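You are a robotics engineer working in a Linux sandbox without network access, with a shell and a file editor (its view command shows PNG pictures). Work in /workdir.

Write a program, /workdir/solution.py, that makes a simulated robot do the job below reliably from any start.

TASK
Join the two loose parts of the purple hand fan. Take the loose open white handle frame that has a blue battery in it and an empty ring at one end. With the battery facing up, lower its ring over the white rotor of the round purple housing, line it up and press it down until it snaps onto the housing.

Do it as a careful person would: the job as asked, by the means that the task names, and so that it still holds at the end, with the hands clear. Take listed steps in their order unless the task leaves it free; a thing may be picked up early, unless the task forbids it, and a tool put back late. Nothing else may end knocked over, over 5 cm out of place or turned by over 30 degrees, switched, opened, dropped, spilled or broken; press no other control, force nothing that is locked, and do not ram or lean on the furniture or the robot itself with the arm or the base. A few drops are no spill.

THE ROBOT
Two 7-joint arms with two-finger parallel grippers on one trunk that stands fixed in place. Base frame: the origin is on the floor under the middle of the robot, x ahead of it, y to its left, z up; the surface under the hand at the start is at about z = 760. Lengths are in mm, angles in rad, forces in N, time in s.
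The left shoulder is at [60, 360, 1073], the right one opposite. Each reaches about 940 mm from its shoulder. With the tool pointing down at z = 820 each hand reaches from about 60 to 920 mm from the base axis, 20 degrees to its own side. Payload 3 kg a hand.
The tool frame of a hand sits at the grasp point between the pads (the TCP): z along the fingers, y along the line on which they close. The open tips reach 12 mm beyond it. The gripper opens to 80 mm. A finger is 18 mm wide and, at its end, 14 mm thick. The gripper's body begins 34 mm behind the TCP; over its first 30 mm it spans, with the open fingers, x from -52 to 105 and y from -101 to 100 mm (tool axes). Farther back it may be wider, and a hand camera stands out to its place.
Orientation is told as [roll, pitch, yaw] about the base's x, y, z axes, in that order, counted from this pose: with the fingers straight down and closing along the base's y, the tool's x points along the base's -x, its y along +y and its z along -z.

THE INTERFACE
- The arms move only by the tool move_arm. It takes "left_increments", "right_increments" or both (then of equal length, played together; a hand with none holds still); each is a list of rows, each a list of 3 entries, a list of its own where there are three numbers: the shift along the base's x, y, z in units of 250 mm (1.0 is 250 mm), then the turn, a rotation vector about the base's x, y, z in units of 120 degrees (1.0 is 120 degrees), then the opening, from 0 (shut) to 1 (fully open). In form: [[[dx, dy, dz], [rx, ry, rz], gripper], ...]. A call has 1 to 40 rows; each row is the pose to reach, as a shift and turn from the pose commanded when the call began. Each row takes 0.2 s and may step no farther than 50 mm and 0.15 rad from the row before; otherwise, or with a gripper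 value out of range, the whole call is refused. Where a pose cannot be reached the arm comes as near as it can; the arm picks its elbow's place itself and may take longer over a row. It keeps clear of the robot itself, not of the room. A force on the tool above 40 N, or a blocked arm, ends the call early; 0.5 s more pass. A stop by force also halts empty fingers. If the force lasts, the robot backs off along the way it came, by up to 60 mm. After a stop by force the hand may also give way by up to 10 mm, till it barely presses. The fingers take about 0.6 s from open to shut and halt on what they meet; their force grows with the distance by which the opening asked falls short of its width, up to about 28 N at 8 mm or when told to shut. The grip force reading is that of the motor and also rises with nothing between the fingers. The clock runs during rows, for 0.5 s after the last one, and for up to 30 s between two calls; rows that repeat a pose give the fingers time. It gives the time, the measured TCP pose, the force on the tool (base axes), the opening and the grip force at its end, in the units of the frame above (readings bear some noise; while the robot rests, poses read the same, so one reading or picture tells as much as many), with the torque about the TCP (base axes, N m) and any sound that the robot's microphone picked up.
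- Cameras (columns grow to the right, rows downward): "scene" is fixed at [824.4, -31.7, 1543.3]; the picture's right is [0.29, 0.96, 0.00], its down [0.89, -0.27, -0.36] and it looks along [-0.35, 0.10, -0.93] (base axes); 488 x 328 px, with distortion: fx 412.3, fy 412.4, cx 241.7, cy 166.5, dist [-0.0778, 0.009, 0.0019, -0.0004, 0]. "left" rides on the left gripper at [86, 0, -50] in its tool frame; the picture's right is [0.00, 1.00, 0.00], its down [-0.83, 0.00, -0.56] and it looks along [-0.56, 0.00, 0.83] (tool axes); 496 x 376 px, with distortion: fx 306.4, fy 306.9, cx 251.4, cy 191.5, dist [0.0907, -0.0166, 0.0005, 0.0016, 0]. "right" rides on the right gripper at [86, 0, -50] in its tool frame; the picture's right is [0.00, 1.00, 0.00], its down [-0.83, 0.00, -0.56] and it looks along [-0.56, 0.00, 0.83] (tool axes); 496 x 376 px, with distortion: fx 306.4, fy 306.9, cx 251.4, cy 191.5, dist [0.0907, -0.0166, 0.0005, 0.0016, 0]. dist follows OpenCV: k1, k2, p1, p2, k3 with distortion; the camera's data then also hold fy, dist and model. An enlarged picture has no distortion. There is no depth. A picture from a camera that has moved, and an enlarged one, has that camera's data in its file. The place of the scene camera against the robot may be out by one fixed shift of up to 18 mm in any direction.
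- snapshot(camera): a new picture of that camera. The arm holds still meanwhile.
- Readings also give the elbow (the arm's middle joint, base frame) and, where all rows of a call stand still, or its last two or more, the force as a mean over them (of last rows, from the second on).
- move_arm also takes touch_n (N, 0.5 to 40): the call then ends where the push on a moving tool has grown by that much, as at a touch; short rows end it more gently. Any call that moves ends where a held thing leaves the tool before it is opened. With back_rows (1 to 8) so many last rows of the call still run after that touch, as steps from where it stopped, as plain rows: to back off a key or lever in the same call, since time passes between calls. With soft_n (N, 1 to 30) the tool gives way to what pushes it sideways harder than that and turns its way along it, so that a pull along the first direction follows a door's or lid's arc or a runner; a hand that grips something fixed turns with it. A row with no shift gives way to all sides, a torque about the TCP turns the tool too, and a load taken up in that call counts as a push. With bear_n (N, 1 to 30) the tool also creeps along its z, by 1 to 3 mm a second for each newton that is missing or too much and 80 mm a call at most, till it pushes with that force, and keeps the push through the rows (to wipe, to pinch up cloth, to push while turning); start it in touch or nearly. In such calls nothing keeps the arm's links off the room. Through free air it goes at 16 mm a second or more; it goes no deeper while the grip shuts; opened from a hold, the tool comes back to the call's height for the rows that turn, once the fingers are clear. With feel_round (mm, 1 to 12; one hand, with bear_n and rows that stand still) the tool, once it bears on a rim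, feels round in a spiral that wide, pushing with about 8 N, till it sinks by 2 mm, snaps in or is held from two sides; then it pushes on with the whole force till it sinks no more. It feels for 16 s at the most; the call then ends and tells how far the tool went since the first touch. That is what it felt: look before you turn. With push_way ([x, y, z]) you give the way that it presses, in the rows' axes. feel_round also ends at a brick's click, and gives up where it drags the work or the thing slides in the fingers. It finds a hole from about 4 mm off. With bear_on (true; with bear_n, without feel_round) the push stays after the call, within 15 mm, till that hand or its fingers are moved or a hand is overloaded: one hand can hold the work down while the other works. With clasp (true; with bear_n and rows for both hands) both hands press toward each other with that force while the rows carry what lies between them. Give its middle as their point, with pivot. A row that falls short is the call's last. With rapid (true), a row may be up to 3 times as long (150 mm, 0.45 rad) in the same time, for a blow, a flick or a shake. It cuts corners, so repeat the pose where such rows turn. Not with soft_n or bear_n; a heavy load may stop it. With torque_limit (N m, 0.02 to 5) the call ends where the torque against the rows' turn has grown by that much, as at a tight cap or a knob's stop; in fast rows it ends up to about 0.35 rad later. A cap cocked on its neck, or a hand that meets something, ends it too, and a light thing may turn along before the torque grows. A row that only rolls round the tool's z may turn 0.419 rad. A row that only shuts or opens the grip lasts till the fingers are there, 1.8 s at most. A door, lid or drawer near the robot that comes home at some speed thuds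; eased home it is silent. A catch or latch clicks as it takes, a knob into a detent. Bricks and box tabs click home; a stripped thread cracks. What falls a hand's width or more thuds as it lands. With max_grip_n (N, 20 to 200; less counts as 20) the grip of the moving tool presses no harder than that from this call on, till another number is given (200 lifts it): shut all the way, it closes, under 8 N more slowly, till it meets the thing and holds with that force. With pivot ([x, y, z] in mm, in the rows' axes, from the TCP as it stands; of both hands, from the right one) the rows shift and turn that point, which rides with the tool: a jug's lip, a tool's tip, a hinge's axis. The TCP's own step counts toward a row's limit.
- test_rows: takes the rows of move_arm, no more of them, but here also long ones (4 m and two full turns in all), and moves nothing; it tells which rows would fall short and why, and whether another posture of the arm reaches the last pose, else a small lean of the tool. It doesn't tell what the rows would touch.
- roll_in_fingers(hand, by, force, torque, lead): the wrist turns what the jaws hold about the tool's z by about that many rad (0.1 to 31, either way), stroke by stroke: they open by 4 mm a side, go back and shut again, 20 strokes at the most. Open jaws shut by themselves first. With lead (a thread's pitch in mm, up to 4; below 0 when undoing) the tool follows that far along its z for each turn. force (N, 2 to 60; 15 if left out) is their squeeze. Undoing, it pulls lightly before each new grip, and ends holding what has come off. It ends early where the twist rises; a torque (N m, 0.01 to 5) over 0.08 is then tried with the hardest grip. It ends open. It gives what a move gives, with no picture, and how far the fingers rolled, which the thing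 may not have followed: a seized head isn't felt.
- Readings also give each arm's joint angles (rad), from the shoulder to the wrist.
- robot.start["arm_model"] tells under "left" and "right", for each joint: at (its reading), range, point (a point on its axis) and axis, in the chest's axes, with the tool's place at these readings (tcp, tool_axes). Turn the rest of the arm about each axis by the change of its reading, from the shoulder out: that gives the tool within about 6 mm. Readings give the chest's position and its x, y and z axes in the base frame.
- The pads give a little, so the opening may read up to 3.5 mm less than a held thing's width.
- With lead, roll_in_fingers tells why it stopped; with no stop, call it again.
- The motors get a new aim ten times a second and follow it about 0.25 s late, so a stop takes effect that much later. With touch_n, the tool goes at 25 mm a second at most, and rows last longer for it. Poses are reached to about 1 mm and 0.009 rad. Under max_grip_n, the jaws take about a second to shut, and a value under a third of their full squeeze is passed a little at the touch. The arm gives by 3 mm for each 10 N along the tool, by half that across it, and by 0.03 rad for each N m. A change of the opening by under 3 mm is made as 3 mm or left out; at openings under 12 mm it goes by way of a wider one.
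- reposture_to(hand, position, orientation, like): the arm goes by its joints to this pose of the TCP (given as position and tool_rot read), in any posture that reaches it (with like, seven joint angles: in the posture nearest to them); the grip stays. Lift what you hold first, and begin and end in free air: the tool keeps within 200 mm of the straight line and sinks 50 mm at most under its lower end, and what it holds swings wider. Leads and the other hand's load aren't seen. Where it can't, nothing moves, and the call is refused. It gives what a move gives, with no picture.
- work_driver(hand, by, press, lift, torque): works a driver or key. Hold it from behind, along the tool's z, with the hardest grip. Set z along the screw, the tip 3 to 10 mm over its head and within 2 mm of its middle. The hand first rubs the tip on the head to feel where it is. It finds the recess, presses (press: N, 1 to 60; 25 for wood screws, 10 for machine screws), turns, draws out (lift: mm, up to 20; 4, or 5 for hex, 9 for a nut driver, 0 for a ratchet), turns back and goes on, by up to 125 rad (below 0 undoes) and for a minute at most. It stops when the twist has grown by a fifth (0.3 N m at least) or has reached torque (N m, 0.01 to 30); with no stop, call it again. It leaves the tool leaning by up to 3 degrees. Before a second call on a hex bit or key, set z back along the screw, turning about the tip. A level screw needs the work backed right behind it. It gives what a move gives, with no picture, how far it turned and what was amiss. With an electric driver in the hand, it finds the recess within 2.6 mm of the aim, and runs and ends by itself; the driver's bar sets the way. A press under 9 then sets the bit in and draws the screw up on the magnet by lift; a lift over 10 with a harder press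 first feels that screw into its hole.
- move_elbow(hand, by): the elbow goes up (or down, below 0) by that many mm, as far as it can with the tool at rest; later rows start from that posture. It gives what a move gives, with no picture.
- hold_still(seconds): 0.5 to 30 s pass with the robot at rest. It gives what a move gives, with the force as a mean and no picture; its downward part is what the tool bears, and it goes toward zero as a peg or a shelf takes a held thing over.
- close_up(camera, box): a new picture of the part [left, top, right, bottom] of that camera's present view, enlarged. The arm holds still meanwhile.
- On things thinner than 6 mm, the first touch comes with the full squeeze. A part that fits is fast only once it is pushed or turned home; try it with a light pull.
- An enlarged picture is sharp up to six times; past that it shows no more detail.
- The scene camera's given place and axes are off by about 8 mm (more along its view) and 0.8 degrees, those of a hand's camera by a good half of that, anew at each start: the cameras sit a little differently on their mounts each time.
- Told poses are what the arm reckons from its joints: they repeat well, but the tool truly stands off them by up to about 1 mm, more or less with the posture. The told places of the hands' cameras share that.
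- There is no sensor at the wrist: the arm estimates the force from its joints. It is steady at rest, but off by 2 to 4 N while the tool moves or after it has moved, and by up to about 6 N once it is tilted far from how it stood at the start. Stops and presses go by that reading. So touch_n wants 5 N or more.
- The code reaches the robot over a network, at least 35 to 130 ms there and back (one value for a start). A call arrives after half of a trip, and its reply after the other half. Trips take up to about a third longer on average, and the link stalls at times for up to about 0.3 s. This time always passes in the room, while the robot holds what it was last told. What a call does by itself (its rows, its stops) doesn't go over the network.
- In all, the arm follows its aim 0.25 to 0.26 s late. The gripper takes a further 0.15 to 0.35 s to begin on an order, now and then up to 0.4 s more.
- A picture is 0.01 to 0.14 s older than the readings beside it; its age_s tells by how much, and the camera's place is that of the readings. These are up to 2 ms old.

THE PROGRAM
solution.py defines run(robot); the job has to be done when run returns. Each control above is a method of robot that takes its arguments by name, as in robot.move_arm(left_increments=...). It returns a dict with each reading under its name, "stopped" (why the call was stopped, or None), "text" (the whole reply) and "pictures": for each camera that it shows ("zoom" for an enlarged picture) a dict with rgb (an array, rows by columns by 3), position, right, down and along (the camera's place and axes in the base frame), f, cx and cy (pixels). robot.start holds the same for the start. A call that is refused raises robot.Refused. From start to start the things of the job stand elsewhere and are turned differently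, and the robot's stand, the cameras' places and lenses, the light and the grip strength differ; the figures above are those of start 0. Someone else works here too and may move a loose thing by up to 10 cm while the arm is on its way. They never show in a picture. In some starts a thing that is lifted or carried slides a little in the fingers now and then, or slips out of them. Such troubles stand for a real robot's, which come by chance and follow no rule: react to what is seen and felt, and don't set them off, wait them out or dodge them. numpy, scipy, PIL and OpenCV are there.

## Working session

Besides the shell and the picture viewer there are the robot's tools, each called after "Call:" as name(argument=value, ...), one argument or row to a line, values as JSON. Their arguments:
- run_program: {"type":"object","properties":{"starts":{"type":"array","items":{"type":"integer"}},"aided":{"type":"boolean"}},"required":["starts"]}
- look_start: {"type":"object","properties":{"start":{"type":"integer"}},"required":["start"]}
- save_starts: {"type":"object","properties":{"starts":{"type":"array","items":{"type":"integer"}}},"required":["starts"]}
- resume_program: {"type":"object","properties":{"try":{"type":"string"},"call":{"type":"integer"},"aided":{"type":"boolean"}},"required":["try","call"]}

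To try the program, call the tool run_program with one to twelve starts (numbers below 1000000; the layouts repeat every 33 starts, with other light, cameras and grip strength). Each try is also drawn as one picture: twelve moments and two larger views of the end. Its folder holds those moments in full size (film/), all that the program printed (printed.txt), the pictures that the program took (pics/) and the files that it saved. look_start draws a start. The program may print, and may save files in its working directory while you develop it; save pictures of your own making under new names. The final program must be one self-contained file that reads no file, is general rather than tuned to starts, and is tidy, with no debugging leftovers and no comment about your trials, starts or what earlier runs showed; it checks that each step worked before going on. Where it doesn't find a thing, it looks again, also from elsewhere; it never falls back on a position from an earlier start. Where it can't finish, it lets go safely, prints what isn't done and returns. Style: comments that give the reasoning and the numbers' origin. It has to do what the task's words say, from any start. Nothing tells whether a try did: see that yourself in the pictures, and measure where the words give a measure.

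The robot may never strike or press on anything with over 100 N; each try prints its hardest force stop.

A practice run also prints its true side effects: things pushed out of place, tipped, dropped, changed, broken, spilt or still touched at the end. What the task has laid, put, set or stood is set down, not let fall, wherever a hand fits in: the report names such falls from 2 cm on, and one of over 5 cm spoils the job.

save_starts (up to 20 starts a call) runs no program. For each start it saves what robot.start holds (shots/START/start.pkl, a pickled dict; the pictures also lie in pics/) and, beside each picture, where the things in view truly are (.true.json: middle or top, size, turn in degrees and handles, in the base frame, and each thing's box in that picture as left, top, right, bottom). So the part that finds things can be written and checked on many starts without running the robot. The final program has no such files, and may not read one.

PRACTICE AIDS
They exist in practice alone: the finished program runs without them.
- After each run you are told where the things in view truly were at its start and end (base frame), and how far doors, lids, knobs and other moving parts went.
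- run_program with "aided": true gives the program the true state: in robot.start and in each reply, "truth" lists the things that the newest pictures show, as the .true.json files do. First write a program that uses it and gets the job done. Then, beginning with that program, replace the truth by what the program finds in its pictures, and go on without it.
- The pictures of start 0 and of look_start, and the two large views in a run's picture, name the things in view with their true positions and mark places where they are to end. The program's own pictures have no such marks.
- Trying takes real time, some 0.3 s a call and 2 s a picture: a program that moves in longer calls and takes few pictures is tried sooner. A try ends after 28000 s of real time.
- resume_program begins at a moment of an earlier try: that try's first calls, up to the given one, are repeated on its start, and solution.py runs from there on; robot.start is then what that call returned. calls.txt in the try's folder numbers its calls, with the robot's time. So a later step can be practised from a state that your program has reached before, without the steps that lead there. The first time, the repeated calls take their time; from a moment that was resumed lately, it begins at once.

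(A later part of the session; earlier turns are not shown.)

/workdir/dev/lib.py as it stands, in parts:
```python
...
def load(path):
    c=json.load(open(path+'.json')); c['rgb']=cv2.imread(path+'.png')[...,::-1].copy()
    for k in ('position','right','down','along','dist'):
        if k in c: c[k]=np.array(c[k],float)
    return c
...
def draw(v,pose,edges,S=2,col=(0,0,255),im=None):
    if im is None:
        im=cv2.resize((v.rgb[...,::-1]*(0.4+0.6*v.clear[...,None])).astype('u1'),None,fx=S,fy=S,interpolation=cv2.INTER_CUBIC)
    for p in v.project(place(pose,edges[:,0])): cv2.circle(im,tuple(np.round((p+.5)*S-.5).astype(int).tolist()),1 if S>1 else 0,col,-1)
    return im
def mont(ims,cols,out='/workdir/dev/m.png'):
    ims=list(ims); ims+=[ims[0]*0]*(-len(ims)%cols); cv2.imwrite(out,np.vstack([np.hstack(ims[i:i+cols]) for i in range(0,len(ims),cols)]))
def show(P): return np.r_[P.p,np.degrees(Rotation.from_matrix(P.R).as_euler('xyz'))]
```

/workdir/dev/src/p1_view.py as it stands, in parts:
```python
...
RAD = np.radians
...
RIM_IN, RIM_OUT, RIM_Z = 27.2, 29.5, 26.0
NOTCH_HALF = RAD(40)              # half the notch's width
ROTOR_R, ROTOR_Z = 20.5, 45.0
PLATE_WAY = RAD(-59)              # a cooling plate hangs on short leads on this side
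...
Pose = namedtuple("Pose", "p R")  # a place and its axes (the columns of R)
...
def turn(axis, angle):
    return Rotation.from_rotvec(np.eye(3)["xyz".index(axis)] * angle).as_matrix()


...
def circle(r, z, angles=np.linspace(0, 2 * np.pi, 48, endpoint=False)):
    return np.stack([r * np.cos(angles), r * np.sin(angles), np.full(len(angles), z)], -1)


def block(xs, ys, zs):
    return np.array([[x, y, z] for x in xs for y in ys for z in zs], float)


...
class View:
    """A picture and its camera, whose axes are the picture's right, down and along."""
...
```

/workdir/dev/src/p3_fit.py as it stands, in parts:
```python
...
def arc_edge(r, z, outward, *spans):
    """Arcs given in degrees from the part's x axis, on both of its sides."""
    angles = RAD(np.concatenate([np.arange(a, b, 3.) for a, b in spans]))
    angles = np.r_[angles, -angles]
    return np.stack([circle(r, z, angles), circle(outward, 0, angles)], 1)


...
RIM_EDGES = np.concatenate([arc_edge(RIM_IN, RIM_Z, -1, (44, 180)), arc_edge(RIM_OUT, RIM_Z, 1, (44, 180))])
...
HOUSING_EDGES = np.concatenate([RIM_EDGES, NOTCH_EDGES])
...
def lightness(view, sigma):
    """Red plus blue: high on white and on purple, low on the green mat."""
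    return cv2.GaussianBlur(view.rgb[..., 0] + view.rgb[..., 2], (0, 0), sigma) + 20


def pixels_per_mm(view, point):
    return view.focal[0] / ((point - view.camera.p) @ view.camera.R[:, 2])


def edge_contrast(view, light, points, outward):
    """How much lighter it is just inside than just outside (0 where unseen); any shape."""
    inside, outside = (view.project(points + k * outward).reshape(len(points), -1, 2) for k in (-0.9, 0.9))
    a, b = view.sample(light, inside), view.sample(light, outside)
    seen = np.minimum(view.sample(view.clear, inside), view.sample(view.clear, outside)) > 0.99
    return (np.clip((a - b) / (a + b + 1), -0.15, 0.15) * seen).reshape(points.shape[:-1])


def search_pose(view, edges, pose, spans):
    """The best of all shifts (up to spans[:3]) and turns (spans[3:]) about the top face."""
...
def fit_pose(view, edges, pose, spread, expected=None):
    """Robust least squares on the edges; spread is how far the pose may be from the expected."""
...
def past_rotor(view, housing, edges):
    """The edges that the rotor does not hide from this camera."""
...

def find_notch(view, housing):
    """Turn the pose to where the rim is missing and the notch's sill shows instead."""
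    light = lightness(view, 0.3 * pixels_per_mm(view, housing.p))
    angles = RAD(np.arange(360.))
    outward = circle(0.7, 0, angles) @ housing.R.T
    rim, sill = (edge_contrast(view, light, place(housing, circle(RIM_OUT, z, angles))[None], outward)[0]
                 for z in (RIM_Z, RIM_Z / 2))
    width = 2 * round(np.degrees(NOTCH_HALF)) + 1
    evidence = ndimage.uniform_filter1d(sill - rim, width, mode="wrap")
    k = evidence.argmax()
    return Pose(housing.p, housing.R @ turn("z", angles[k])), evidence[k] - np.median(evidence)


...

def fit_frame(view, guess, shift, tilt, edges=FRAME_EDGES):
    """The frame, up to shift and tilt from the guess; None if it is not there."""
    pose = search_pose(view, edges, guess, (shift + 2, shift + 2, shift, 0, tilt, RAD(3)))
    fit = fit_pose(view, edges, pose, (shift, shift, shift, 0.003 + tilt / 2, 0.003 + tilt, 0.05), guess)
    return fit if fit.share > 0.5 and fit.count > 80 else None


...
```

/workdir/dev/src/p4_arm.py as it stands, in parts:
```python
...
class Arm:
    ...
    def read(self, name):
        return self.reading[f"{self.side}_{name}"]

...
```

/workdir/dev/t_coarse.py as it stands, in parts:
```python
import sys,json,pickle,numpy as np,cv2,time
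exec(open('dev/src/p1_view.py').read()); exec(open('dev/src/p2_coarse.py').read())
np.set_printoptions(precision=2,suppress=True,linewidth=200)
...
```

```bash
cd /workdir; cat dev/src/p7_job.py; cat dev/x_debug.py dev/lib.py dev/build.sh
```

```text
# ----------------------------------------------------------------------------------- the job

Survey = namedtuple("Survey", "middle views parts")    # parts: [housing, frame] as they lay then
RING_MIDDLE = np.array([0, 0, RING_FOOT])


class Job:
    def __init__(self, robot):
        self.robot = robot
        self.arms = [Arm(robot, "left"), Arm(robot, "right")]
        self.mounts = Mounts()
        self.surveys = []
        self.housing = self.frame = None      # where they were last seen
        self.home = None                      # the housing before this program moved it
        self.held = self.in_hand = None       # the Hold, and the frame's pose in that tool's axes
        self.parked = set()

    @property
    def table(self):
        return self.mounts.table

    def carried(self):
        return chain(self.held.arm.tool, self.in_hand)

    # ---- moving

    def park(self, arm):
        if arm not in self.parked:
            angle = RAD(20) * np.sign(arm.shoulder[1])
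            arm.travel(Stance(arm.shoulder * [1, 1, 0] + 550 * way(angle) + (self.table + 270) * UP, angle, 0.),
                       self.table + 200, opening=80.)
            self.parked.add(arm)

    def go(self, arm, stance, **options):
        """Travel over everything on the table (the tallest is under 70 mm) to the stance."""
        self.park(self.arms[arm is self.arms[0]])
        self.parked.discard(arm)
        arm.travel(stance, self.table + 115, **options)

    def step(self, arm, *stances, **options):
        stop = arm.move(*stances, **options)
        if stop:
            raise Trouble(f"the {arm.side} arm was stopped: {stop}")

    def set_fingers(self, arm, opening):
        arm.play([arm.aim] * 5, opening)

    # ---- looking

    def picture(self, arm, point=None, size=None):
        """The hand camera's view with the hand's own things masked; enlarged round a point."""
        if point is None:
            view = View(self.robot.snapshot(camera=arm.side)["pictures"][arm.side], arm.side)
        else:
            whole = View(self.robot.start["pictures"][arm.side], arm.side)
            whole.told = chain(arm.tool, Pose(CAMERA_AT, CAMERA_AXES))
            limits = np.array(whole.clear.shape[::-1])
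            half = np.minimum(size * pixels_per_mm(self.mounts.correct(whole), point) / limits[1], 0.5) * limits
            middle = np.clip(whole.project(point), half, limits - half)
            box = [int(v) for v in np.r_[middle - half, middle + half]]
            view = View(self.robot.close_up(camera=arm.side, box=box)["pictures"]["zoom"], arm.side)
        self.mounts.correct(view).hide_fingers(arm.tool, arm.read("finger_gap"))
        if self.held and point is not None:
            view.hide_frame(self.carried())
        elif self.held:
            fit = fit_held_frame(view, self.carried())
            if fit is None:
                raise Trouble("the ring is not where the hand should hold it")
            self.in_hand = chain(inverse(arm.tool), fit.pose)
            view.hide_frame(fit.pose)
        return view

    def viewpoint(self, arms, point, distance, pitches, yaw=None, apart=0.):
        """The easiest (arm, stance) that looks at the point, its yaw some way apart from yaw."""
        options = []
        for arm in arms:
            for angle in RAD(np.arange(0, 360, 15)):
                for k, pitch in enumerate(pitches):
                    stance = arm.unwound(looking_at(point, distance, angle, pitch))
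                    cost = 3 * k + 0.3 * abs(stance.yaw - arm.aim.yaw) + np.linalg.norm(point - arm.shoulder) / 100
                    if yaw is None or abs(wrap(angle - yaw)) >= apart:
                        # The margin of 40 mm leaves room to step aside for further pictures.
                        cost += arm.strain(stance._replace(p=stance.p + 40 * way(arm.azimuth(stance.p))))
                        options.append((cost + arm.strain(stance), arm, stance))
        cost, arm, stance = min(options, key=lambda option: option[0])
        if not np.isfinite(cost):
            raise OutOfSight("no hand can look there")
        return arm, stance

    def lookers(self):
        return [self.held.arm] if self.held else self.arms

    def survey(self, spot):
        """Three pictures from 400 mm above the spot, 60 mm apart, unless some are at hand."""
        spot = np.r_[spot[:2], self.table]
        for survey in self.surveys:
            if np.linalg.norm(survey.middle - spot) < 90:
                return survey
        arm, stance = self.viewpoint(self.lookers(), spot, 400, [CAMERA_SLANT, RAD(20)])
        self.go(arm, stance, opening=None if self.held else 80.)
        views = [self.picture(arm)]
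        for side in (1, -1):
            self.step(arm, stance._replace(p=stance.p - 60 * way(arm.azimuth(stance.p) + side * np.pi / 4)))
            views.append(self.picture(arm))
        self.surveys.append(Survey(spot, views, [None, None]))
        return self.surveys[-1]

    def spots(self, last, guesser):
        """Where to look for a part: where it was, where the scene camera has it, then all over."""
        if last is not None:
            yield last
        for fresh in (False, True):
            if fresh and not self.held:
                for arm in self.arms:
                    self.park(arm)
            scene = (self.robot.snapshot(camera="scene") if fresh else self.robot.start)["pictures"]["scene"]
            for _, guess in guesser(View(scene), (650, 0), (400, 800), self.table)[:2]:
                yield place(guess, [50 * (guesser is frame_guesses), 0, 0])
        for y in (-150, 150, -450, 450):
            for x in (780, 550):
                yield np.array([x, y, self.table])

    def inspect_housing(self, guess, arms):
        """From straight above, where the notch shows, and then from another side."""
        point = guess.p + RIM_Z * UP
        distance = 215 if self.held else 165
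        arm, stance = self.viewpoint(arms, point, distance, [CAMERA_SLANT, RAD(24)])
        self.go(arm, stance)
        first = self.picture(arm, point, 50)
        fit = fit_housing(first, guess, 8, False)
        if fit is None:
            return None
        self.go(*self.viewpoint([arm], point, distance, [RAD(10), RAD(22), CAMERA_SLANT], stance.yaw, RAD(75)))
        second = self.picture(arm, point, 50)
        again = fit_housing(second, fit.pose, 7, True)
        return again and self.mounts.learn([first, second], [fit.pose, again.pose], RIM_Z)

    def find_housing(self):
        last = self.housing
        for spot in self.spots(last and last.p, housing_guesses):
            try:
                survey = self.survey(spot)
                guesses = [guess for view in survey.views[:3 if self.held else 1]
                           for guess in housing_guesses(self.mounts.correct(view), spot, 220, self.table)]
                for score, guess in sorted(guesses, key=lambda entry: -entry[0])[:2]:
                    found = score > 0.1 and self.inspect_housing(guess, self.lookers())
                    if found:
                        moved = last is None or np.linalg.norm(found.p - last.p) > 12
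                        if moved or abs(wrap(heading(found) - heading(last))) > RAD(12):
                            self.home = found
                        return found
            except OutOfSight:
                continue
        raise GiveUp("the purple housing was not found")

    def find_frame(self):
        for spot in self.spots(self.frame and place(self.frame, [50, 0, 0]), frame_guesses):
            try:
                view = self.mounts.correct(self.survey(spot).views[0])
            except OutOfSight:
                continue
            for score, guess in frame_guesses(view, spot, 220, self.table)[:1]:
                if score > 0.15:
                    return guess
        raise GiveUp("the frame was not found lying with its battery up")

    def look_round(self):
        self.surveys = []
        self.housing = self.find_housing()
        if not self.held:
            self.frame = self.find_frame()
        # Each part wants 140 mm of map round it.
        for point in [self.housing.p] + ([] if self.held else [place(self.frame, [50, 0, 0])]):
            self.survey(point)
        for survey in self.surveys:
            survey.parts[:] = self.housing, None if self.held else self.frame
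            for view in survey.views:
                self.mounts.correct(view)
        self.map = TableMap(self.surveys, self.table)

    def planner(self):
        return Planner(self.arms, self.map, self.housing, None if self.held else self.frame)

    # ---- acting

    def shift_housing(self, shift):
        """Make room for the handle, hardly lifting, so that the cooling plate stays flat."""
        arm = shift.arm
        if not self.mounts.knows(arm.side):
            self.inspect_housing(self.housing, [arm])
        self.go(arm, shift.grip._replace(p=shift.grip.p + 75 * UP + 20 * way(shift.grip.yaw)), opening=WIDE)
        fit = fit_housing(self.picture(arm), self.housing, 3, True)
        if fit is None:
            raise Trouble("the housing has been moved")
        slip = (fit.pose.p - self.housing.p) * [1, 1, 0]
        turns = arm.aim.yaw - shift.grip.yaw
        path = [Stance(s.p + slip, s.yaw + turns, s.pitch) for s in shift.path]
        self.step(arm, path[0].raised(36))
        self.step(arm, path[0], stride=6, touch_n=10)
        self.set_fingers(arm, 0.)
        try:
            if abs(arm.read("finger_gap") - 2 * RIM_OUT) > 4:
                raise Trouble("the fingers did not close on the housing")
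            self.step(arm, *[s.raised(3) for s in path], path[-1], stride=4, touch_n=15)
        finally:
            self.set_fingers(arm, WIDE)
            self.housing = Pose(np.r_[arm.tool.p[:2], self.table], turn("z", arm.aim.yaw - path[0].yaw) @ self.housing.R)
        self.step(arm, arm.aim.raised(40), stride=10)
        found = self.inspect_housing(self.housing, [arm])
        if found is None:
            raise Trouble("the housing is not where it was put")
        self.housing = found

    def pick_frame(self, hold):
        arm = hold.arm
        views, poses = [], []
        grip = holding(self.frame, hold)
        if not self.mounts.knows(arm.side):
            self.go(*self.viewpoint([arm], place(self.frame, [40, 0, RING_Z]), 200,
                                    [CAMERA_SLANT, RAD(20)], grip.yaw, RAD(60)), opening=80.)
            views.append(self.picture(arm))
        self.go(arm, arm.within_reach(grip.raised(75)._replace(pitch=grip.pitch + RAD(12))), opening=80.)
        views.append(self.picture(arm))
        for view in views:
            fit = fit_frame(view, self.frame, 7, 0)
            if fit is None:
                raise Trouble("the frame has been moved")
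            poses.append(fit.pose)
        self.frame = self.mounts.learn(views, poses, RING_Z)
        grip = arm.facing(holding(self.frame, hold))
        self.step(arm, grip.raised(30), opening=NARROW)
        arm.move(grip, stride=6, touch_n=8)
        if arm.tool.p[2] > grip.p[2] + 4:
            raise Trouble("a finger came down on something")
        self.set_fingers(arm, 0.)
        if abs(arm.read("finger_gap") - 2 * WALL_OUT) > 2.5:
            self.set_fingers(arm, NARROW)
            raise Trouble("the fingers did not close on the frame")
        self.held, self.in_hand = hold, chain(inverse(arm.tool), self.frame)
        self.step(arm, arm.aim.raised(25), stride=8)
        self.picture(arm)

    def aim_for(self, goal):
        """The stance that brings the held frame to the goal, making up for the arm's present lag."""
        arm, now = self.held.arm, self.carried()
        aim = Stance(arm.aim.p, arm.aim.yaw + wrap(heading(goal) - heading(now)),
                     arm.aim.pitch + pitch_of(goal) - pitch_of(now))
        ring = place(self.in_hand, RING_MIDDLE)
        wanted = place(arm.aim.pose, ring) + place(goal, RING_MIDDLE) - place(now, RING_MIDDLE)
        return aim._replace(p=wanted - aim.pose.R @ ring)

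    def let_go(self):
        arm = self.held.arm
        self.frame = self.carried()
        self.set_fingers(arm, NARROW)
        self.held = None
        self.step(arm, arm.aim.raised(35), stride=8)

    def put_frame_down(self, spot):
        arm = self.held.arm
        self.go(arm, self.aim_for(lifted(spot, 30)))
        self.picture(arm)
        self.step(arm, self.aim_for(lifted(spot, 8)), stride=10)
        arm.move(self.aim_for(lifted(spot, -0.5)), stride=3, touch_n=6)
        self.let_go()
        self.frame = Pose(np.r_[self.frame.p[:2], self.table], turn("z", heading(self.frame)))

    def line_up(self):
        """Ring and housing are measured in one picture, so the camera's own errors cancel."""
        arm = self.held.arm
        for _ in range(4):
            fit = fit_housing(self.picture(arm), self.housing, 2, True)
            if fit is None:
                raise Trouble("the housing has been moved")
            self.housing = Pose(np.r_[fit.pose.p[:2], self.table], turn("z", heading(fit.pose)))
            off = chain(inverse(self.housing), self.carried())
            if np.hypot(*off.p[:2]) < 1.5 and abs(heading(off)) < RAD(1.5) and abs(pitch_of(off)) < RAD(2):
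                return
            self.step(arm, self.aim_for(lifted(self.housing, HOVER_Z)))
        raise Trouble("the ring does not stay over the housing")

    def seat_ring(self):
        """Lower the ring over the rotor into the housing. Pushing harder here would only tip it."""
        arm = self.held.arm
        self.go(arm, self.aim_for(lifted(self.housing, HOVER_Z)))
        for _ in range(3):
            self.line_up()
            for height in (HOVER_Z - 6, SEAT_Z + 14, SEAT_Z + 9, SEAT_Z + 6):
                self.step(arm, self.aim_for(lifted(self.housing, height)), stride=5, touch_n=8)
            arm.move(self.aim_for(lifted(self.housing, SEAT_Z - 1.5)), stride=1.5, touch_n=8)
            self.picture(arm)
            if self.carried().p[2] < self.table + SEAT_Z + 2:
                return
            self.step(arm, arm.aim.raised(HOVER_Z - SEAT_Z), stride=6)
        raise Trouble("the ring does not go into the housing")

    def see_frame_on_housing(self, arm):
        guess = nudge(lifted(self.housing, SEAT_Z), np.array([0, 0, 0, 0, RAD(7), 0]), np.array([RIM_OUT, 0, 0]))
        stance = looking_at(place(guess, [20, 0, RING_Z]), 170, heading(guess), RAD(20))
        if np.isfinite(arm.strain(stance)):
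            self.go(arm, stance, opening=80.)
        else:
            self.go(*self.viewpoint([arm], place(guess, [20, 0, RING_Z]), 170, [CAMERA_SLANT, RAD(20)]), opening=80.)
        view = self.picture(arm)
        fit = fit_frame(view, guess, 3, RAD(6), past_rotor(view, lifted(self.housing, 0), FRAME_EDGES + [[0, 0, SEAT_Z], [0, 0, 0]]) - [[0, 0, SEAT_Z], [0, 0, 0]])
        if fit is None:
            raise Trouble("the frame does not lie on the housing")
        self.frame = fit.pose

    def press_ring(self):
        """Press on the ring itself with both fingertips till it snaps."""
        _, arm, stance = self.planner().press(self.housing)
        for force in (24, 32):
            self.see_frame_on_housing(arm)
            self.go(arm, stance.raised(25), opening=NARROW)
            stance = arm.facing(stance)
            self.step(arm, stance.raised(9), stride=8, touch_n=10)
            arm.move(stance.raised(-25), stride=1.5, touch_n=force)
            snapped = "snap" in str(arm.reading.get("heard"))
            self.step(arm, stance.raised(30), stride=8)
            if snapped:
                self.see_frame_on_housing(arm)
                return
        raise Trouble("the ring did not snap in")

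    def attempt(self):
        self.look_round()
        for _ in range(6):
            planner = self.planner()
            plan = planner.plan(self.home, self.held)
            if plan is None:
                raise GiveUp("there is no room or reach to set the frame on the housing")
            if self.held and (plan.shift or not plan.direct):
                self.put_frame_down(self.resting_place(planner, self.carried(), self.held, plan))
            elif plan.shift:
                self.shift_housing(plan.shift)
            elif not plan.direct:
                for hold in planner.any_holds()[:1]:
                    spot = self.resting_place(planner, self.frame, hold, plan)
                    self.pick_frame(hold)
                    self.put_frame_down(spot)
                    break
                else:
                    raise GiveUp("no hand can take the frame where it lies")
            else:
                if not self.held:
                    self.pick_frame(plan.hold)
                self.seat_ring()
                self.let_go()
                self.press_ring()
                return
        raise Trouble("the parts do not come to lie as planned")

    def resting_place(self, planner, frame, hold, plan):
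        keep_off = [self.housing] + ([Pose(plan.shift.path[-1].p - RIM_Z * UP, np.eye(3))] if plan.shift else [])
        spot = planner.resting_place(frame, [hold, plan.hold], keep_off)
        if spot is None:
            raise GiveUp("there is no free place to put the frame down")
        return spot

    def recover(self):
        """Get both hands off the table's things, and notice a frame that has slipped out."""
        if self.held and abs(self.held.arm.read("finger_gap") - 2 * WALL_OUT) > 4:
            self.frame, self.held = self.carried(), None
        for arm in self.arms:
            arm.move(arm.aim.raised(max(self.table + 115 - arm.aim.p[2], 0)), stride=15)


def run(robot):
    job = Job(robot)
    for _ in range(7):
        try:
            job.attempt()
            job.recover()
            print("The frame is snapped onto the housing.")
            return
        except GiveUp as reason:
            print(f"Not done: {reason}.")
            break
        except Trouble as reason:
            print(f"Looking again: {reason}.")
            job.recover()
# ---- DEBUG wrappers (dev only)
import pickle as _pk, time as _time
np.set_printoptions(precision=2,suppress=True,linewidth=200)
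_LOG=[]; _T0=_time.process_time()
def _show(P): return np.r_[P.p,np.degrees(Rotation.from_matrix(P.R).as_euler('xyz'))]
_f=open('log.txt','w')
def _log(*a):
    print(*a,file=_f); _f.flush()
def _pv(v):
    d=dict(v.__dict__); d['rgb']=d['rgb'].astype('u1'); d['clear']=d['clear']>0; d['told']=tuple(d['told']); d['camera']=tuple(d['camera']); return d
def _wrapfit(name):
    g=globals()[name]
    def w(view,guess,*a,**k):
        r=g(view,guess,*a,**k)
        _log('  ',name,'guess',_show(guess),'->',r and (_show(r.pose),round(float(r.share),2),r.count))
        _LOG.append((name,_pv(view),tuple(guess),a,r and (tuple(r.pose),r.share,r.count)))
        return r
    globals()[name]=w
for _n in ('fit_housing','fit_frame','fit_held_frame'): _wrapfit(_n)
_LAST={}
def _wrapm(cls,name,post=None):
    g=getattr(cls,name)
    def w(self,*a,**k):
        if not post: _log(name,'t',_LAST.get('t'),'cpu',round(_time.process_time()-_T0))
        r=g(self,*a,**k)
        if post: post(self,r,*a,**k)
        return r
    setattr(cls,name,w)
for _n in ('look_round','survey','inspect_housing','shift_housing','pick_frame','put_frame_down','seat_ring','line_up','let_go','press_ring','recover'): _wrapm(Job,_n)
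def _truth(rep):
    return ' '.join(f"{t['name'][:5]}{t['centre']}/{t['yaw']}/{t['tilt']}" for t in rep.get('truth') or [] if t['name'] in ('motor housing',) or (t['name']=='handle frame' and t['centre'][0]<870 and abs(t['centre'][0]-879)>2))
def _pplay(self,r,stances,opening,**k):
    _LAST['t']=self.reading['time']; j=_LAST.get('job')
    _log('     move',self.side[0],len(stances),stances[-1].p,np.degrees(stances[-1][1:]),'err',self.tool.p-stances[-1].p,'F',self.read('ft_force'),'gap',self.read('finger_gap'),'q3',self.read('joint angles')[2],'q7',self.read('joint angles')[6],r or '',self.reading.get('heard') or '',
         ('ring-h',_show(chain(inverse(j.housing),j.carried()))) if j and j.held and np.linalg.norm((j.carried().p-j.housing.p)[:2])<10 else '',_truth(self.reading))
    if r=='out of reach': _log([l for l in self.reading['text'].split('\n') if 'out of reach' in l])
_wrapm(Arm,'play',_pplay)
_wrapm(Mounts,'learn',lambda s,r,*a:_log('   learn',_show(r),'L',s.offsets['left']*[1,1,1,57,57,57],'R',s.offsets['right']*[1,1,1,57,57,57],'table',round(s.table,2)))
def _pplan(s,r,home,held):
    _log('  PLAN',r and (round(float(r.cost),1),r.hold.arm.side,round(np.degrees(r.hold.lean)),r.direct,r.shift and (r.shift.arm.side,r.shift.path[-1].p-r.shift.path[0].p,round(np.degrees(r.shift.path[-1].yaw-r.shift.path[0].yaw)),round(np.degrees(r.shift.grip.pitch)))),'room',s.room_cost(s.housing))
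    j=_LAST['job']; _LOG.append(('plan',[(v.middle,[_pv(x) for x in v.views],[p and tuple(p) for p in v.parts]) for v in j.surveys],j.table,tuple(s.housing),s.frame and tuple(s.frame),tuple(home)))
_wrapm(Planner,'plan',_pplan)
_wrapm(Planner,'resting_place',lambda s,r,*a:_log('  REST',r and _show(r)))
_wrapm(Job,'__init__',lambda s,r,*a:_LAST.update(job=s))
_run=run
def run(robot):
    try: _run(robot)
    finally:
        _log('end t',_LAST.get('t'),'cpu',round(_time.process_time()-_T0)); _pk.dump(_LOG,open('log.pkl','wb'))
import json,glob,os,sys,numpy as np,cv2
for f in sorted(glob.glob('/workdir/dev/src/p[1-6]_*.py')): exec(open(f).read())
np.set_printoptions(precision=2,suppress=True,linewidth=200)
def load(path):
    c=json.load(open(path+'.json')); c['rgb']=cv2.imread(path+'.png')[...,::-1].copy()
    for k in ('position','right','down','along','dist'):
        if k in c: c[k]=np.array(c[k],float)
    return c
MOUNT_R=np.array([[0,1,0],[-.8277,0,-.5613],[-.5613,0,.8277]]).T
def tool_of(v):
    R=v.told.R@MOUNT_R.T; return Pose(v.told.p-R@[86,0,-50],R)
def draw(v,pose,edges,S=2,col=(0,0,255),im=None):
    if im is None:
        im=cv2.resize((v.rgb[...,::-1]*(0.4+0.6*v.clear[...,None])).astype('u1'),None,fx=S,fy=S,interpolation=cv2.INTER_CUBIC)
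    for p in v.project(place(pose,edges[:,0])): cv2.circle(im,tuple(np.round((p+.5)*S-.5).astype(int).tolist()),1 if S>1 else 0,col,-1)
    return im
def mont(ims,cols,out='/workdir/dev/m.png'):
    ims=list(ims); ims+=[ims[0]*0]*(-len(ims)%cols); cv2.imwrite(out,np.vstack([np.hstack(ims[i:i+cols]) for i in range(0,len(ims),cols)]))
def show(P): return np.r_[P.p,np.degrees(Rotation.from_matrix(P.R).as_euler('xyz'))]
#!/bin/bash
# usage: build.sh [extra files]  -> solution.py
cd /workdir; python - "$@" <<'P'
import glob,sys
parts=sorted(glob.glob('dev/src/p[0-9]_*.py'))+sys.argv[1:]
open('solution.py','w').write('\n\n'.join(open(f).read().rstrip('\n')+'\n' for f in parts))
P
python -m py_compile solution.py && wc -l solution.py
```

```bash
cd /workdir; cat runs/017_start9/log.txt | cut -c1-260 | head -60; ls runs/017_start9 runs/017_start9/pics | head -60
```

```text
look_round t None cpu 0
survey t None cpu 1
     move l 10 [ 576.76  548.02 1030.  ] [20.  0.] err [-0.16  0.88 -0.3 ] F [0.3, -0.5, 0.3] gap 80.0 q3 -0.216 q7 -0.019    motor[752.0, -226.0, 773.0]/-175.0/0
     move r 18 [ 778.   -257.11 1070.38] [-90.    34.14] err [ 0.2  -0.69  0.72] F [-0.1, 1.2, -1.3] gap 80.0 q3 0.14 q7 1.421    motor[752.0, -226.0, 773.0]/-175.0/0
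     move r 3 [ 742.03 -305.13 1070.38] [-90.    34.14] err [-0.13 -0.57 -0.18] F [0.9, 0.9, 0.8] gap 80.0 q3 0.122 q7 1.318    motor[752.0, -226.0, 773.0]/-175.0/0
     move r 3 [ 729.98 -221.14 1070.38] [-90.    34.14] err [-0.38 -0.16 -0.18] F [0.0, 0.3, 0.8] gap 80.0 q3 0.162 q7 1.407    motor[752.0, -226.0, 773.0]/-175.0/0 handl[757.0, -22.0, 771.0]/-135.0/0
inspect_housing t 10.2 cpu 1
     move r 8 [ 748.   -273.11  861.36] [-90.    34.14] err [ 0.   -0.29  0.34] F [1.1, 1.2, 0.5] gap 80.0 q3 0.148 q7 1.147    motor[752.0, -226.0, 773.0]/-175.0/0 handl[757.0, -22.0, 771.0]/-135.0/0
   fit_housing guess [ 748. -230.  760.    0.    0.    0.] -> None
survey t 12.8 cpu 1
     move r 10 [ 768.84  -71.64 1070.38] [-105.     34.14] err [-0.44 -0.36  0.22] F [-0.4, 2.4, 0.6] gap 80.0 q3 0.133 q7 1.843    motor[752.0, -226.0, 773.0]/-175.0/0 handl[757.0, -22.0, 771.0]/-135.0/0
     move r 3 [ 745.54 -126.93 1070.38] [-105.     34.14] err [-0.04 -0.37  0.32] F [-0.4, 3.2, 1.2] gap 80.0 q3 0.127 q7 1.733    motor[752.0, -226.0, 773.0]/-175.0/0 handl[757.0, -22.0, 771.0]/-135.0/0
     move r 3 [ 713.55  -48.34 1070.38] [-105.     34.14] err [-0.75 -0.16  0.22] F [-0.4, 0.0, 0.9] gap 80.0 q3 0.159 q7 1.841    motor[752.0, -226.0, 773.0]/-175.0/0 handl[757.0, -22.0, 771.0]/-135.0/0
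inspect_housing t 18.7 cpu 2
     move r 10 [ 734.84 -273.64  861.36] [-105.     34.14] err [ 0.26 -0.36 -0.26] F [2.0, 1.6, 0.3] gap 80.0 q3 0.159 q7 1.251    motor[752.0, -226.0, 773.0]/-175.0/0 handl[757.0, -22.0, 771.0]/-135.0/0
   fit_housing guess [ 746. -232.  760.    0.    0.    0.] -> None
     move r 19 [ 576.9 -548.2 1030. ] [-20.   0.] err [-0.4  0.2  0.6] F [-0.1, -0.1, -1.5] gap 80.0 q3 -0.138 q7 -0.009    motor[752.0, -226.0, 773.0]/-175.0/0
survey t 26.4 cpu 3
inspect_housing t 26.4 cpu 3
     move r 12 [ 759.16 -271.64  861.36] [-75.    34.14] err [-0.46 -0.06  0.34] F [0.0, 0.2, -0.3] gap 80.0 q3 0.061 q7 1.007    motor[752.0, -226.0, 773.0]/-175.0/0 handl[757.0, -22.0, 771.0]/-135.0/0
   fit_housing guess [ 748. -230.  760.    0.    0.    0.] -> None
survey t 30.2 cpu 3
inspect_housing t 30.2 cpu 3
     move r 4 [ 757.16 -273.64  861.36] [-75.    34.14] err [ 0.14 -0.36  0.44] F [1.5, 0.7, 1.0] gap 80.0 q3 0.061 q7 1.002    motor[752.0, -226.0, 773.0]/-175.0/0 handl[757.0, -22.0, 771.0]/-135.0/0
   fit_housing guess [ 746. -232.  760.    0.    0.    0.] -> None
survey t 32.0 cpu 4
inspect_housing t 32.0 cpu 4
     move r 4 [ 759.16 -271.64  861.36] [-75.    34.14] err [-0.06 -0.26 -0.06] F [-1.8, 1.9, 0.4] gap 80.0 q3 0.063 q7 1.007    motor[752.0, -226.0, 773.0]/-175.0/0 handl[757.0, -22.0, 771.0]/-135.0/0
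   fit_housing guess [ 748. -230.  760.    0.    0.    0.] -> None
survey t 33.9 cpu 4
     move r 10 [ 571.56 -187.34 1070.38] [-60.    34.14] err [ 0.04 -0.86 -0.28] F [-0.3, 0.0, -0.4] gap 80.0 q3 0.131 q7 1.0    motor[752.0, -226.0, 773.0]/-175.0/0 handl[757.0, -22.0, 771.0]/-135.0/0
     move r 3 [ 544.94 -241.11 1070.38] [-60.    34.14] err [-0.54 -0.39  0.22] F [1.8, 1.1, 0.7] gap 80.0 q3 0.082 q7 0.909    motor[752.0, -226.0, 773.0]/-175.0/0
     move r 3 [ 517.79 -160.72 1070.38] [-60.    34.14] err [-0.09 -0.18 -0.08] F [1.9, 0.6, 0.3] gap 80.0 q3 0.164 q7 1.018    motor[752.0, -226.0, 773.0]/-175.0/0 handl[757.0, -22.0, 771.0]/-135.0/0
inspect_housing t 39.7 cpu 4
     move r 11 [762.   -79.11 861.36] [-90.    34.14] err [0.   0.41 0.04] F [1.8, 0.3, -0.4] gap 80.0 q3 0.141 q7 1.396    motor[752.0, -226.0, 773.0]/-175.0/0 handl[757.0, -22.0, 771.0]/-135.0/0
   fit_housing guess [762. -36. 760.   0.   0.   0.] -> None
survey t 42.8 cpu 5
     move r 20 [ 576.9 -548.2 1030. ] [-20.   0.] err [0.1 0.1 1. ] F [-0.3, 0.5, 0.9] gap 80.0 q3 -0.267 q7 -0.023    motor[752.0, -226.0, 773.0]/-175.0/0
     move r 1 [ 576.9 -548.2 1030. ] [-20.   0.] err [-0.  -0.2  0.6] F [-0.1, -0.9, 0.0] gap 80.0 q3 -0.267 q7 -0.017    motor[752.0, -226.0, 773.0]/-175.0/0
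     move l 16 [ 780.    193.11 1070.38] [90.   34.14] err [0.1  0.29 0.32] F [-1.2, -1.1, 0.1] gap 80.0 q3 0.066 q7 1.477    motor[752.0, -226.0, 773.0]/-175.0/0 handl[757.0, -22.0, 771.0]/-135.0/0
     move l 3 [ 729.09  161.36 1070.38] [90.   34.14] err [0.11 0.24 0.22] F [0.0, -0.1, -0.3] gap 80.0 q3 0.086 q7 1.466    motor[752.0, -226.0, 773.0]/-175.0/0 handl[757.0, -22.0, 771.0]/-135.0/0
     move l 3 [ 748.24  244.02 1070.38] [90.   34.14] err [-0.34 -0.02 -0.38] F [-0.3, -1.7, -0.2] gap 80.0 q3 0.045 q7 1.374    motor[752.0, -226.0, 773.0]/-175.0/0 handl[757.0, -22.0, 771.0]/-135.0/0
survey t 55.3 cpu 5
     move l 6 [ 571.56  187.34 1070.38] [60.   34.14] err [0.04 0.06 0.22] F [-0.1, -0.7, -0.4] gap 80.0 q3 0.124 q7 0.993    motor[752.0, -226.0, 773.0]/-175.0/0 handl[757.0, -22.0, 771.0]/-135.0/0
     move l 3 [ 517.8   160.7  1070.38] [60.   34.14] err [-0.1   0.3   0.32] F [-0.2, -0.5, -0.5] gap 80.0 q3 0.155 q7 1.016    motor[752.0, -226.0, 773.0]/-175.0/0 handl[757.0, -22.0, 771.0]/-135.0/0
     move l 3 [ 544.92  241.1  1070.38] [60.   34.14] err [-0.42  1.    0.22] F [-1.4, -0.6, -0.6] gap 80.0 q3 0.07 q7 0.906    motor[752.0, -226.0, 773.0]/-175.0/0 handl[757.0, -22.0, 771.0]/-135.0/0
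survey t 60.0 cpu 5
     move l 9 [ 576.76  548.02 1030.  ] [20.  0.] err [-0.16 -0.02  0.5 ] F [-0.2, -0.1, 0.4] gap 80.0 q3 -0.129 q7 -0.007    motor[752.0, -226.0, 773.0]/-175.0/0
     move r 18 [ 758.44 -487.34 1070.38] [-120.     34.14] err [ 0.26 -0.46  0.12] F [1.2, 0.7, 1.1] gap 80.0 q3 -0.201 q7 1.461    motor[752.0, -226.0, 773.0]/-175.0/0
     move r 3 [ 709.1  -521.47 1070.38] [-120.     34.14] err [-0.3  -0.23  0.32] F [0.7, 1.3, 1.2] gap 80.0 q3 -0.229 q7 1.374    motor[752.0, -226.0, 773.0]/-175.0/0
     move r 3 [ 724.31 -437.99 1070.38] [-120.     34.14] err [-0.21  0.59  0.22] F [-1.9, 4.5, 0.9] gap 80.0 q3 -0.178 q7 1.475    motor[752.0, -226.0, 773.0]/-175.0/0
inspect_housing t 69.8 cpu 6
     move r 9 [ 728.44 -267.34  861.36] [-120.     34.14] err [-0.34  0.24  0.24] F [-0.4, 1.7, 1.0] gap 80.0 q3 0.024 q7 1.321    motor[752.0, -226.0, 773.0]/-175.0/0 handl[757.0, -22.0, 771.0]/-135.0/0
   fit_housing guess [ 750. -230.  760.    0.    0.    0.] -> None
survey t 72.5 cpu 6
     move r 11 [ 561.16 -491.64 1070.38] [-75.    34.14] err [-0.26 -0.16  0.02] F [1.1, -1.0, 0.9] gap 80.0 q3 -0.192 q7 0.747    motor[752.0, -226.0, 773.0]/-175.0/0
     move r 3 [ 509.35 -521.91 1070.38] [-75.    34.14] err [-0.05 -0.19  0.12] F [1.2, 1.1, 0.4] gap 80.0 q3 -0.234 q7 0.675    motor[752.0, -226.0, 773.0]/-175.0/0
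     move r 3 [ 530.9  -439.84 1070.38] [-75.    34.14] err [-0.6   0.14 -0.18] F [2.9, 2.3, -0.7] gap 80.0 q3 -0.154 q7 0.801    motor[752.0, -226.0, 773.0]/-175.0/0
inspect_housing t 78.6 cpu 6
     move r 11 [ 755.16 -277.64  861.36] [-75.    34.14] err [ 0.14 -0.26  0.04] F [0.0, 1.5, -0.7] gap 80.0 q3 0.01 q7 0.981    motor[752.0, -226.0, 773.0]/-175.0/0 handl[757.0, -22.0, 771.0]/-135.0/0
runs/017_start9:
calls.txt
film
film.png
log.pkl
log.txt
pics
printed.txt
solution.py

runs/017_start9/pics:
000_left.json
000_left.png
000_right.json
000_right.png
000_scene.json
000_scene.png
004_right.json
004_right.png
006_right.json
006_right.png
008_right.json
008_right.png
011_zoom.json
011_zoom.png
013_right.json
013_right.png
015_right.json
015_right.png
018_right.json
018_right.png
020_zoom.json
020_zoom.png
023_scene.json
023_scene.png
025_zoom.json
025_zoom.png
028_zoom.json
028_zoom.png
030_zoom.json
030_zoom.png
032_right.json
032_right.png
035_right.json
035_right.png
037_right.json
037_right.png
040_zoom.json
040_zoom.png
045_left.json
045_left.png
048_left.json
048_left.png
050_left.json
050_left.png
052_left.json
052_left.png
054_left.json
054_left.png
057_left.json
```

```bash
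cd /workdir; cat >> dev/lib.py <<'E'
import pickle
def unview(d):
    v=View.__new__(View); v.__dict__.update(d); v.rgb=d['rgb'].astype('f4'); v.clear=d['clear'].astype('f4'); v.told=Pose(*d['told']); v.camera=Pose(*d['camera']); return v
def runlog(n):
    return pickle.load(open(glob.glob('/workdir/runs/%03d_*/log.pkl'%n)[0],'rb'))
E
cat > dev/t1.py <<'E'
exec(open('dev/lib.py').read())
L=runlog(17)
name,d,g,a,r=L[0]
v=unview(d); guess=Pose(*g); shift=8
level = (shift, shift, shift, 0.003, 0.003)
rim = past_rotor(v, guess, RIM_EDGES); print(len(rim),len(RIM_EDGES), v.focal,v.middle,v.camera.p)
pose = search_pose(v, rim, guess, (shift + 2, shift + 2, shift, 0, 0, 0)); print(show(pose))
f=fit_pose(v, rim, pose, (*level, 1e-4)); print(show(f.pose),f[1:])
p2,ev=find_notch(v,f.pose); print(show(p2),ev)
mont([draw(v,guess,rim,1),draw(v,pose,rim,1),draw(v,f.pose,rim,1),draw(v,p2,HOUSING_EDGES,1)],2)
E
python dev/t1.py
```

```text
184 184 [627.6 627.6] [248.2 189.6] [ 747.6 -230.4  952. ]
[ 747. -231.  754.    0.    0.    0.]
[ 747.68 -230.52  755.15    0.     -0.     -0.  ] (np.float64(0.5489130434782609), 184)
[ 747.68 -230.52  755.15    0.     -0.     15.  ] 0.3591167
```

View /workdir/dev/m.png

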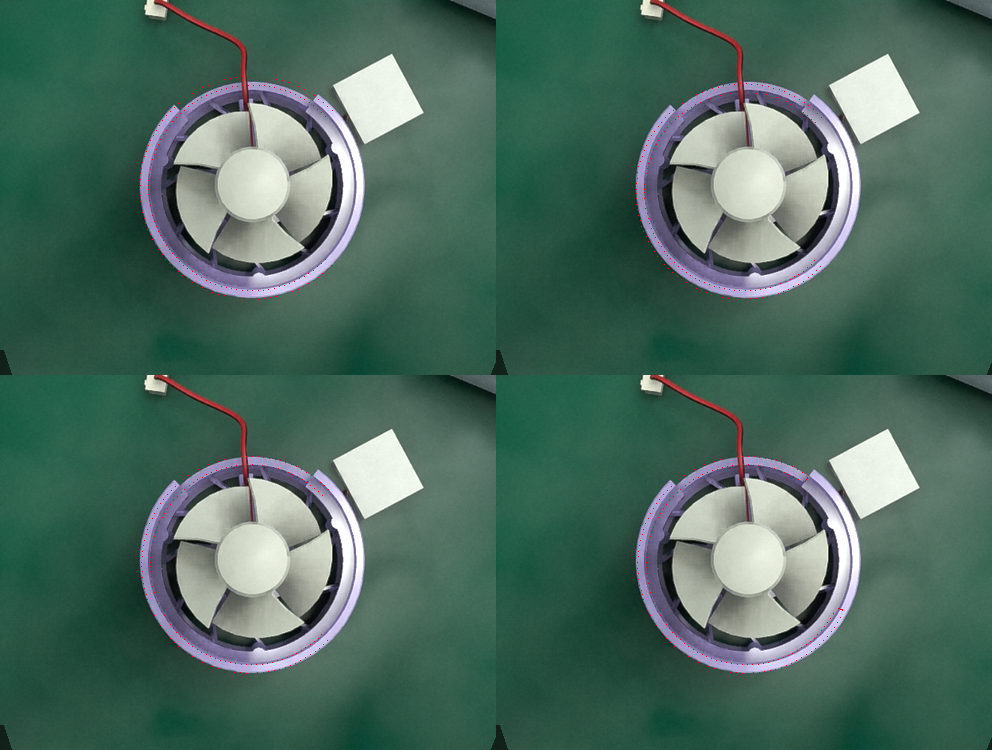

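```bash
cd /workdir; cat > dev/t1.py <<'E'
exec(open('dev/lib.py').read())
L=runlog(17)
name,d,g,a,r=L[0]
v=unview(d); guess=Pose(np.array([747.3,-230.9,758.]),turn('z',RAD(95)))
f=fit_pose(v, HOUSING_EDGES, guess, (8,8,8,.003,.003,.05)); print(show(f.pose),f[1:])
E=np.concatenate([HOUSING_EDGES,arc_edge(RIM_OUT,13,1,(0,36))])
im=draw(v,f.pose,E,4)
cv2.imwrite('dev/m.png',im[250:1300,480:1560])
E
python dev/t1.py
```

```text
[ 748.17 -229.36  761.56    0.      0.     94.29] (np.float64(1.0), 196)
```

View /workdir/dev/m.png

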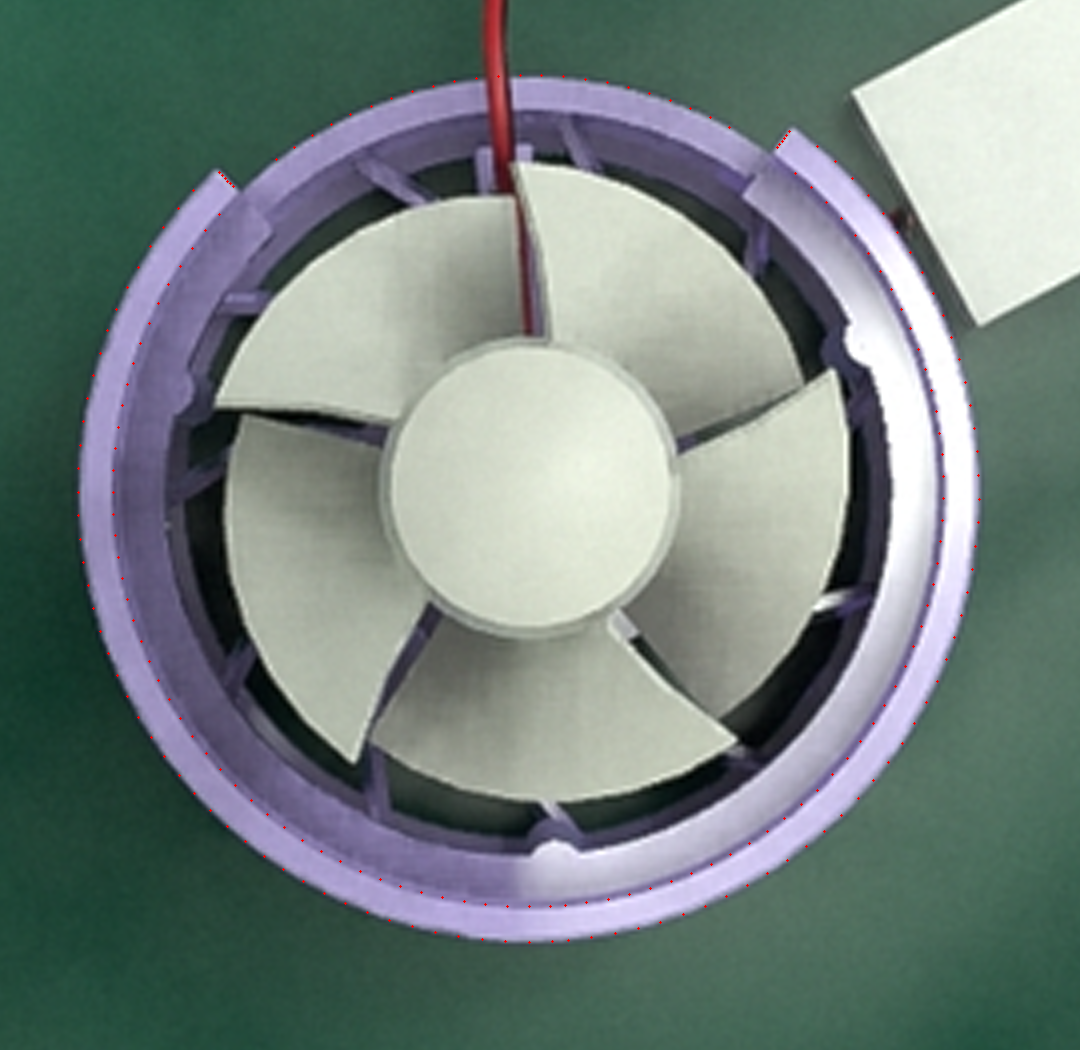

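```bash
cd /workdir; python - <<'E'
s=open('dev/src/p3_fit.py').read()
a=s.index('def find_notch'); b=s.index('def fit_frame')
s=s[:a]+'''def search_notch(view, guess, shift):
    """From straight above: the place and turn at which the rim fits, and the sill in its notch."""
    light = lightness(view, 0.4 * pixels_per_mm(view, guess.p) + 0.3)
    angles = RAD(np.arange(0, 360, 4))
    across = np.arange(-shift - 2, shift + 2.5)
    places = guess.p + block(across, across, np.arange(-shift, shift + 1, 2))
    outer, inner, sill = (edge_contrast(view, light, places[:, None] + circle(r, z, angles), circle(out, 0, angles))
                          for r, z, out in ((RIM_OUT, RIM_Z, 1), (RIM_IN, RIM_Z, -1), (RIM_OUT, SILL_Z, 1)))
    rim = outer + inner / 2
    width = int(2 * NOTCH_HALF / angles[1]) | 1
    score = rim.sum(1, keepdims=True) + width * ndimage.uniform_filter1d(sill - rim, width, 1, mode="wrap")
    at, k = np.unravel_index(score.argmax(), score.shape)
    return Pose(places[at], turn("z", angles[k]))


def fit_housing(view, guess, shift, notch_known):
    """The standing housing, up to shift from the guess; None if it is not there."""
    if notch_known:
        pose = search_pose(view, past_rotor(view, guess, RIM_EDGES), guess, (shift + 2, shift + 2, shift, 0, 0, 0))
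    else:
        pose = search_notch(view, guess, shift)
    fit = fit_pose(view, past_rotor(view, pose, HOUSING_EDGES), pose, (shift, shift, shift, 0.003, 0.003, 0.05),
                   Pose(guess.p, pose.R))
    return fit if fit.share > 0.65 and fit.count > 50 else None


'''+s[b:]
open('dev/src/p3_fit.py','w').write(s)
s=open('dev/src/p1_view.py').read()
s=s.replace('''NOTCH_HALF = RAD(40)              # half the notch's width
''','''NOTCH_HALF, SILL_Z = RAD(40), 13.0    # half the notch's width, and the wall's height in it
''')
open('dev/src/p1_view.py','w').write(s)
E
cat > dev/t1.py <<'E'
exec(open('dev/lib.py').read())
import time
L=runlog(17)
for name,d,g,a,r in L:
    v=unview(d); t=time.time()
    p=search_notch(v,Pose(*g),8)
    f=fit_housing(v,Pose(*g),*a); print(show(p),f and (show(f.pose),f[1:]),time.time()-t)
E
python dev/t1.py; dev/build.sh dev/x_debug.py
```

```text
[ 748. -229.  764.    0.    0.   96.] (array([ 748.17, -229.36,  761.58,    0.  ,    0.  ,   94.32]), (np.float64(1.0), 196)) 0.9075212478637695
[ 748. -228.  762.    0.    0.   96.] (array([ 747.89, -228.11,  761.56,    0.  ,    0.  ,   94.26]), (np.float64(1.0), 196)) 0.5832791328430176
[ 749. -230.  764.    0.    0.   96.] (array([ 748.98, -230.3 ,  761.94,    0.  ,    0.  ,   94.34]), (np.float64(1.0), 196)) 0.7221419811248779
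[ 749. -230.  764.    0.    0.   96.] (array([ 749.19, -230.19,  761.65,    0.  ,    0.  ,   94.3 ]), (np.float64(0.9846938775510204), 196)) 0.6264472007751465
[ 749. -230.  764.    0.    0.   96.] (array([ 749.06, -230.29,  761.81,    0.  ,    0.  ,   94.3 ]), (np.float64(1.0), 196)) 0.5453722476959229
[754. -44. 766.   0.   0. -96.] None 0.5283617973327637
[ 747. -227.  764.    0.    0.   96.] (array([ 747.21, -227.11,  761.8 ,    0.  ,   -0.  ,   94.26]), (np.float64(0.9795918367346939), 196)) 0.53714919090271
[ 749. -230.  762.    0.    0.   96.] (array([ 749.23, -230.02,  761.51,    0.  ,    0.  ,   94.28]), (np.float64(0.9846938775510204), 196)) 0.5797512531280518
1358 solution.py
```

Call:
run_program(
  starts=[9],
  aided=true,
)

```text
start 9: the program ran to its end; ended at 26 s after 17 calls; force stops 0; side effects: none; picture: runs/018_start9/film.png
truly, at the start (base frame, mm): motor housing middle [752.0, -226.0, 773.0], turned -175.0 degrees; small screw middle [479.0, -450.0, 761.0], turned 16.0 degrees; screw tray middle [634.0, -443.0, 773.0], turned -129.0 degrees; battery cell middle [733.0, 3.0, 772.0], turned -135.0 degrees; small screw middle [486.0, -473.0, 761.0], turned 36.0 degrees; small screw middle [494.0, -477.0, 761.0], turned -109.0 degrees; small screw middle [490.0, -479.0, 761.0], turned -123.0 degrees; small screw middle [495.0, -487.0, 761.0], turned 71.0 degrees; small screw middle [517.0, -492.0, 761.0], turned -94.0 degrees; small screw middle [509.0, -493.0, 761.0], turned -67.0 degrees; small screw middle [488.0, -488.0, 761.0], turned 50.0 degrees; small screw middle [502.0, -494.0, 761.0], turned 142.0 degrees; small screw middle [482.0, -486.0, 761.0], turned -118.0 degrees; small screw middle [470.0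, -480.0, 761.0], turned -159.0 degrees; small screw middle [491.0, -494.0, 761.0], turned -23.0 degrees; small screw middle [503.0, -499.0, 761.0], turned -6.0 degrees
truly, at the end (base frame, mm): motor housing middle [752.0, -226.0, 773.0], turned -175.0 degrees; battery cell middle [733.0, 3.0, 772.0], turned -135.0 degrees; handle frame middle [757.0, -22.0, 771.0], turned -135.0 degrees; round hanging loop middle [800.0, -147.0, 769.0], turned -115.0 degrees; motor lead middle [742.0, -187.0, 775.0]; motor plug middle [724.0, -172.0, 763.0], turned 172.0 degrees; fan rotor middle [752.0, -226.0, 793.0], turned to 0.0 degrees (shut 0.0, open 360.0); rear shell middle [879.0, -185.0, 793.0], turned -115.0 degrees; cooling plate middle [790.0, -200.0, 762.0], turned 119.0 degrees; handle frame middle [879.0, -185.0, 781.0], turned -115.0 degrees; rear shell middle [698.0, 587.0, 663.0], turned 135.0 degrees; fan rotor middle [924.0, -206.0, 796.0], turned to -0.0 degrees (shut 0.0, open 360.0); rear shell middle [676.0, 635.0, 663.0], turned -45.0 degrees; cooling plate middle [913.0, -170.0, 762.0], turned -153.0 degrees; rear shell middle [772.0, 516.0, 663.0], turned 135.0 degrees; rear shell middle [748.0, 563.0, 663.0], turned -45.0 degrees
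truly, parts that move: fan rotor turns from 0 (shut) to 360 (open) degrees: 0 at the start, 0 to 0 on the way, 0 at the end; fan rotor turns from 0 (shut) to 360 (open) degrees: -0 at the start, -0 to -0 on the way, -0 at the end; fan button slides from 0 (shut) to 1 (open) mm: -0 at the start, -0 to -0 on the way, -0 at the end
Not done: there is no room or reach to set the frame on the housing.
```

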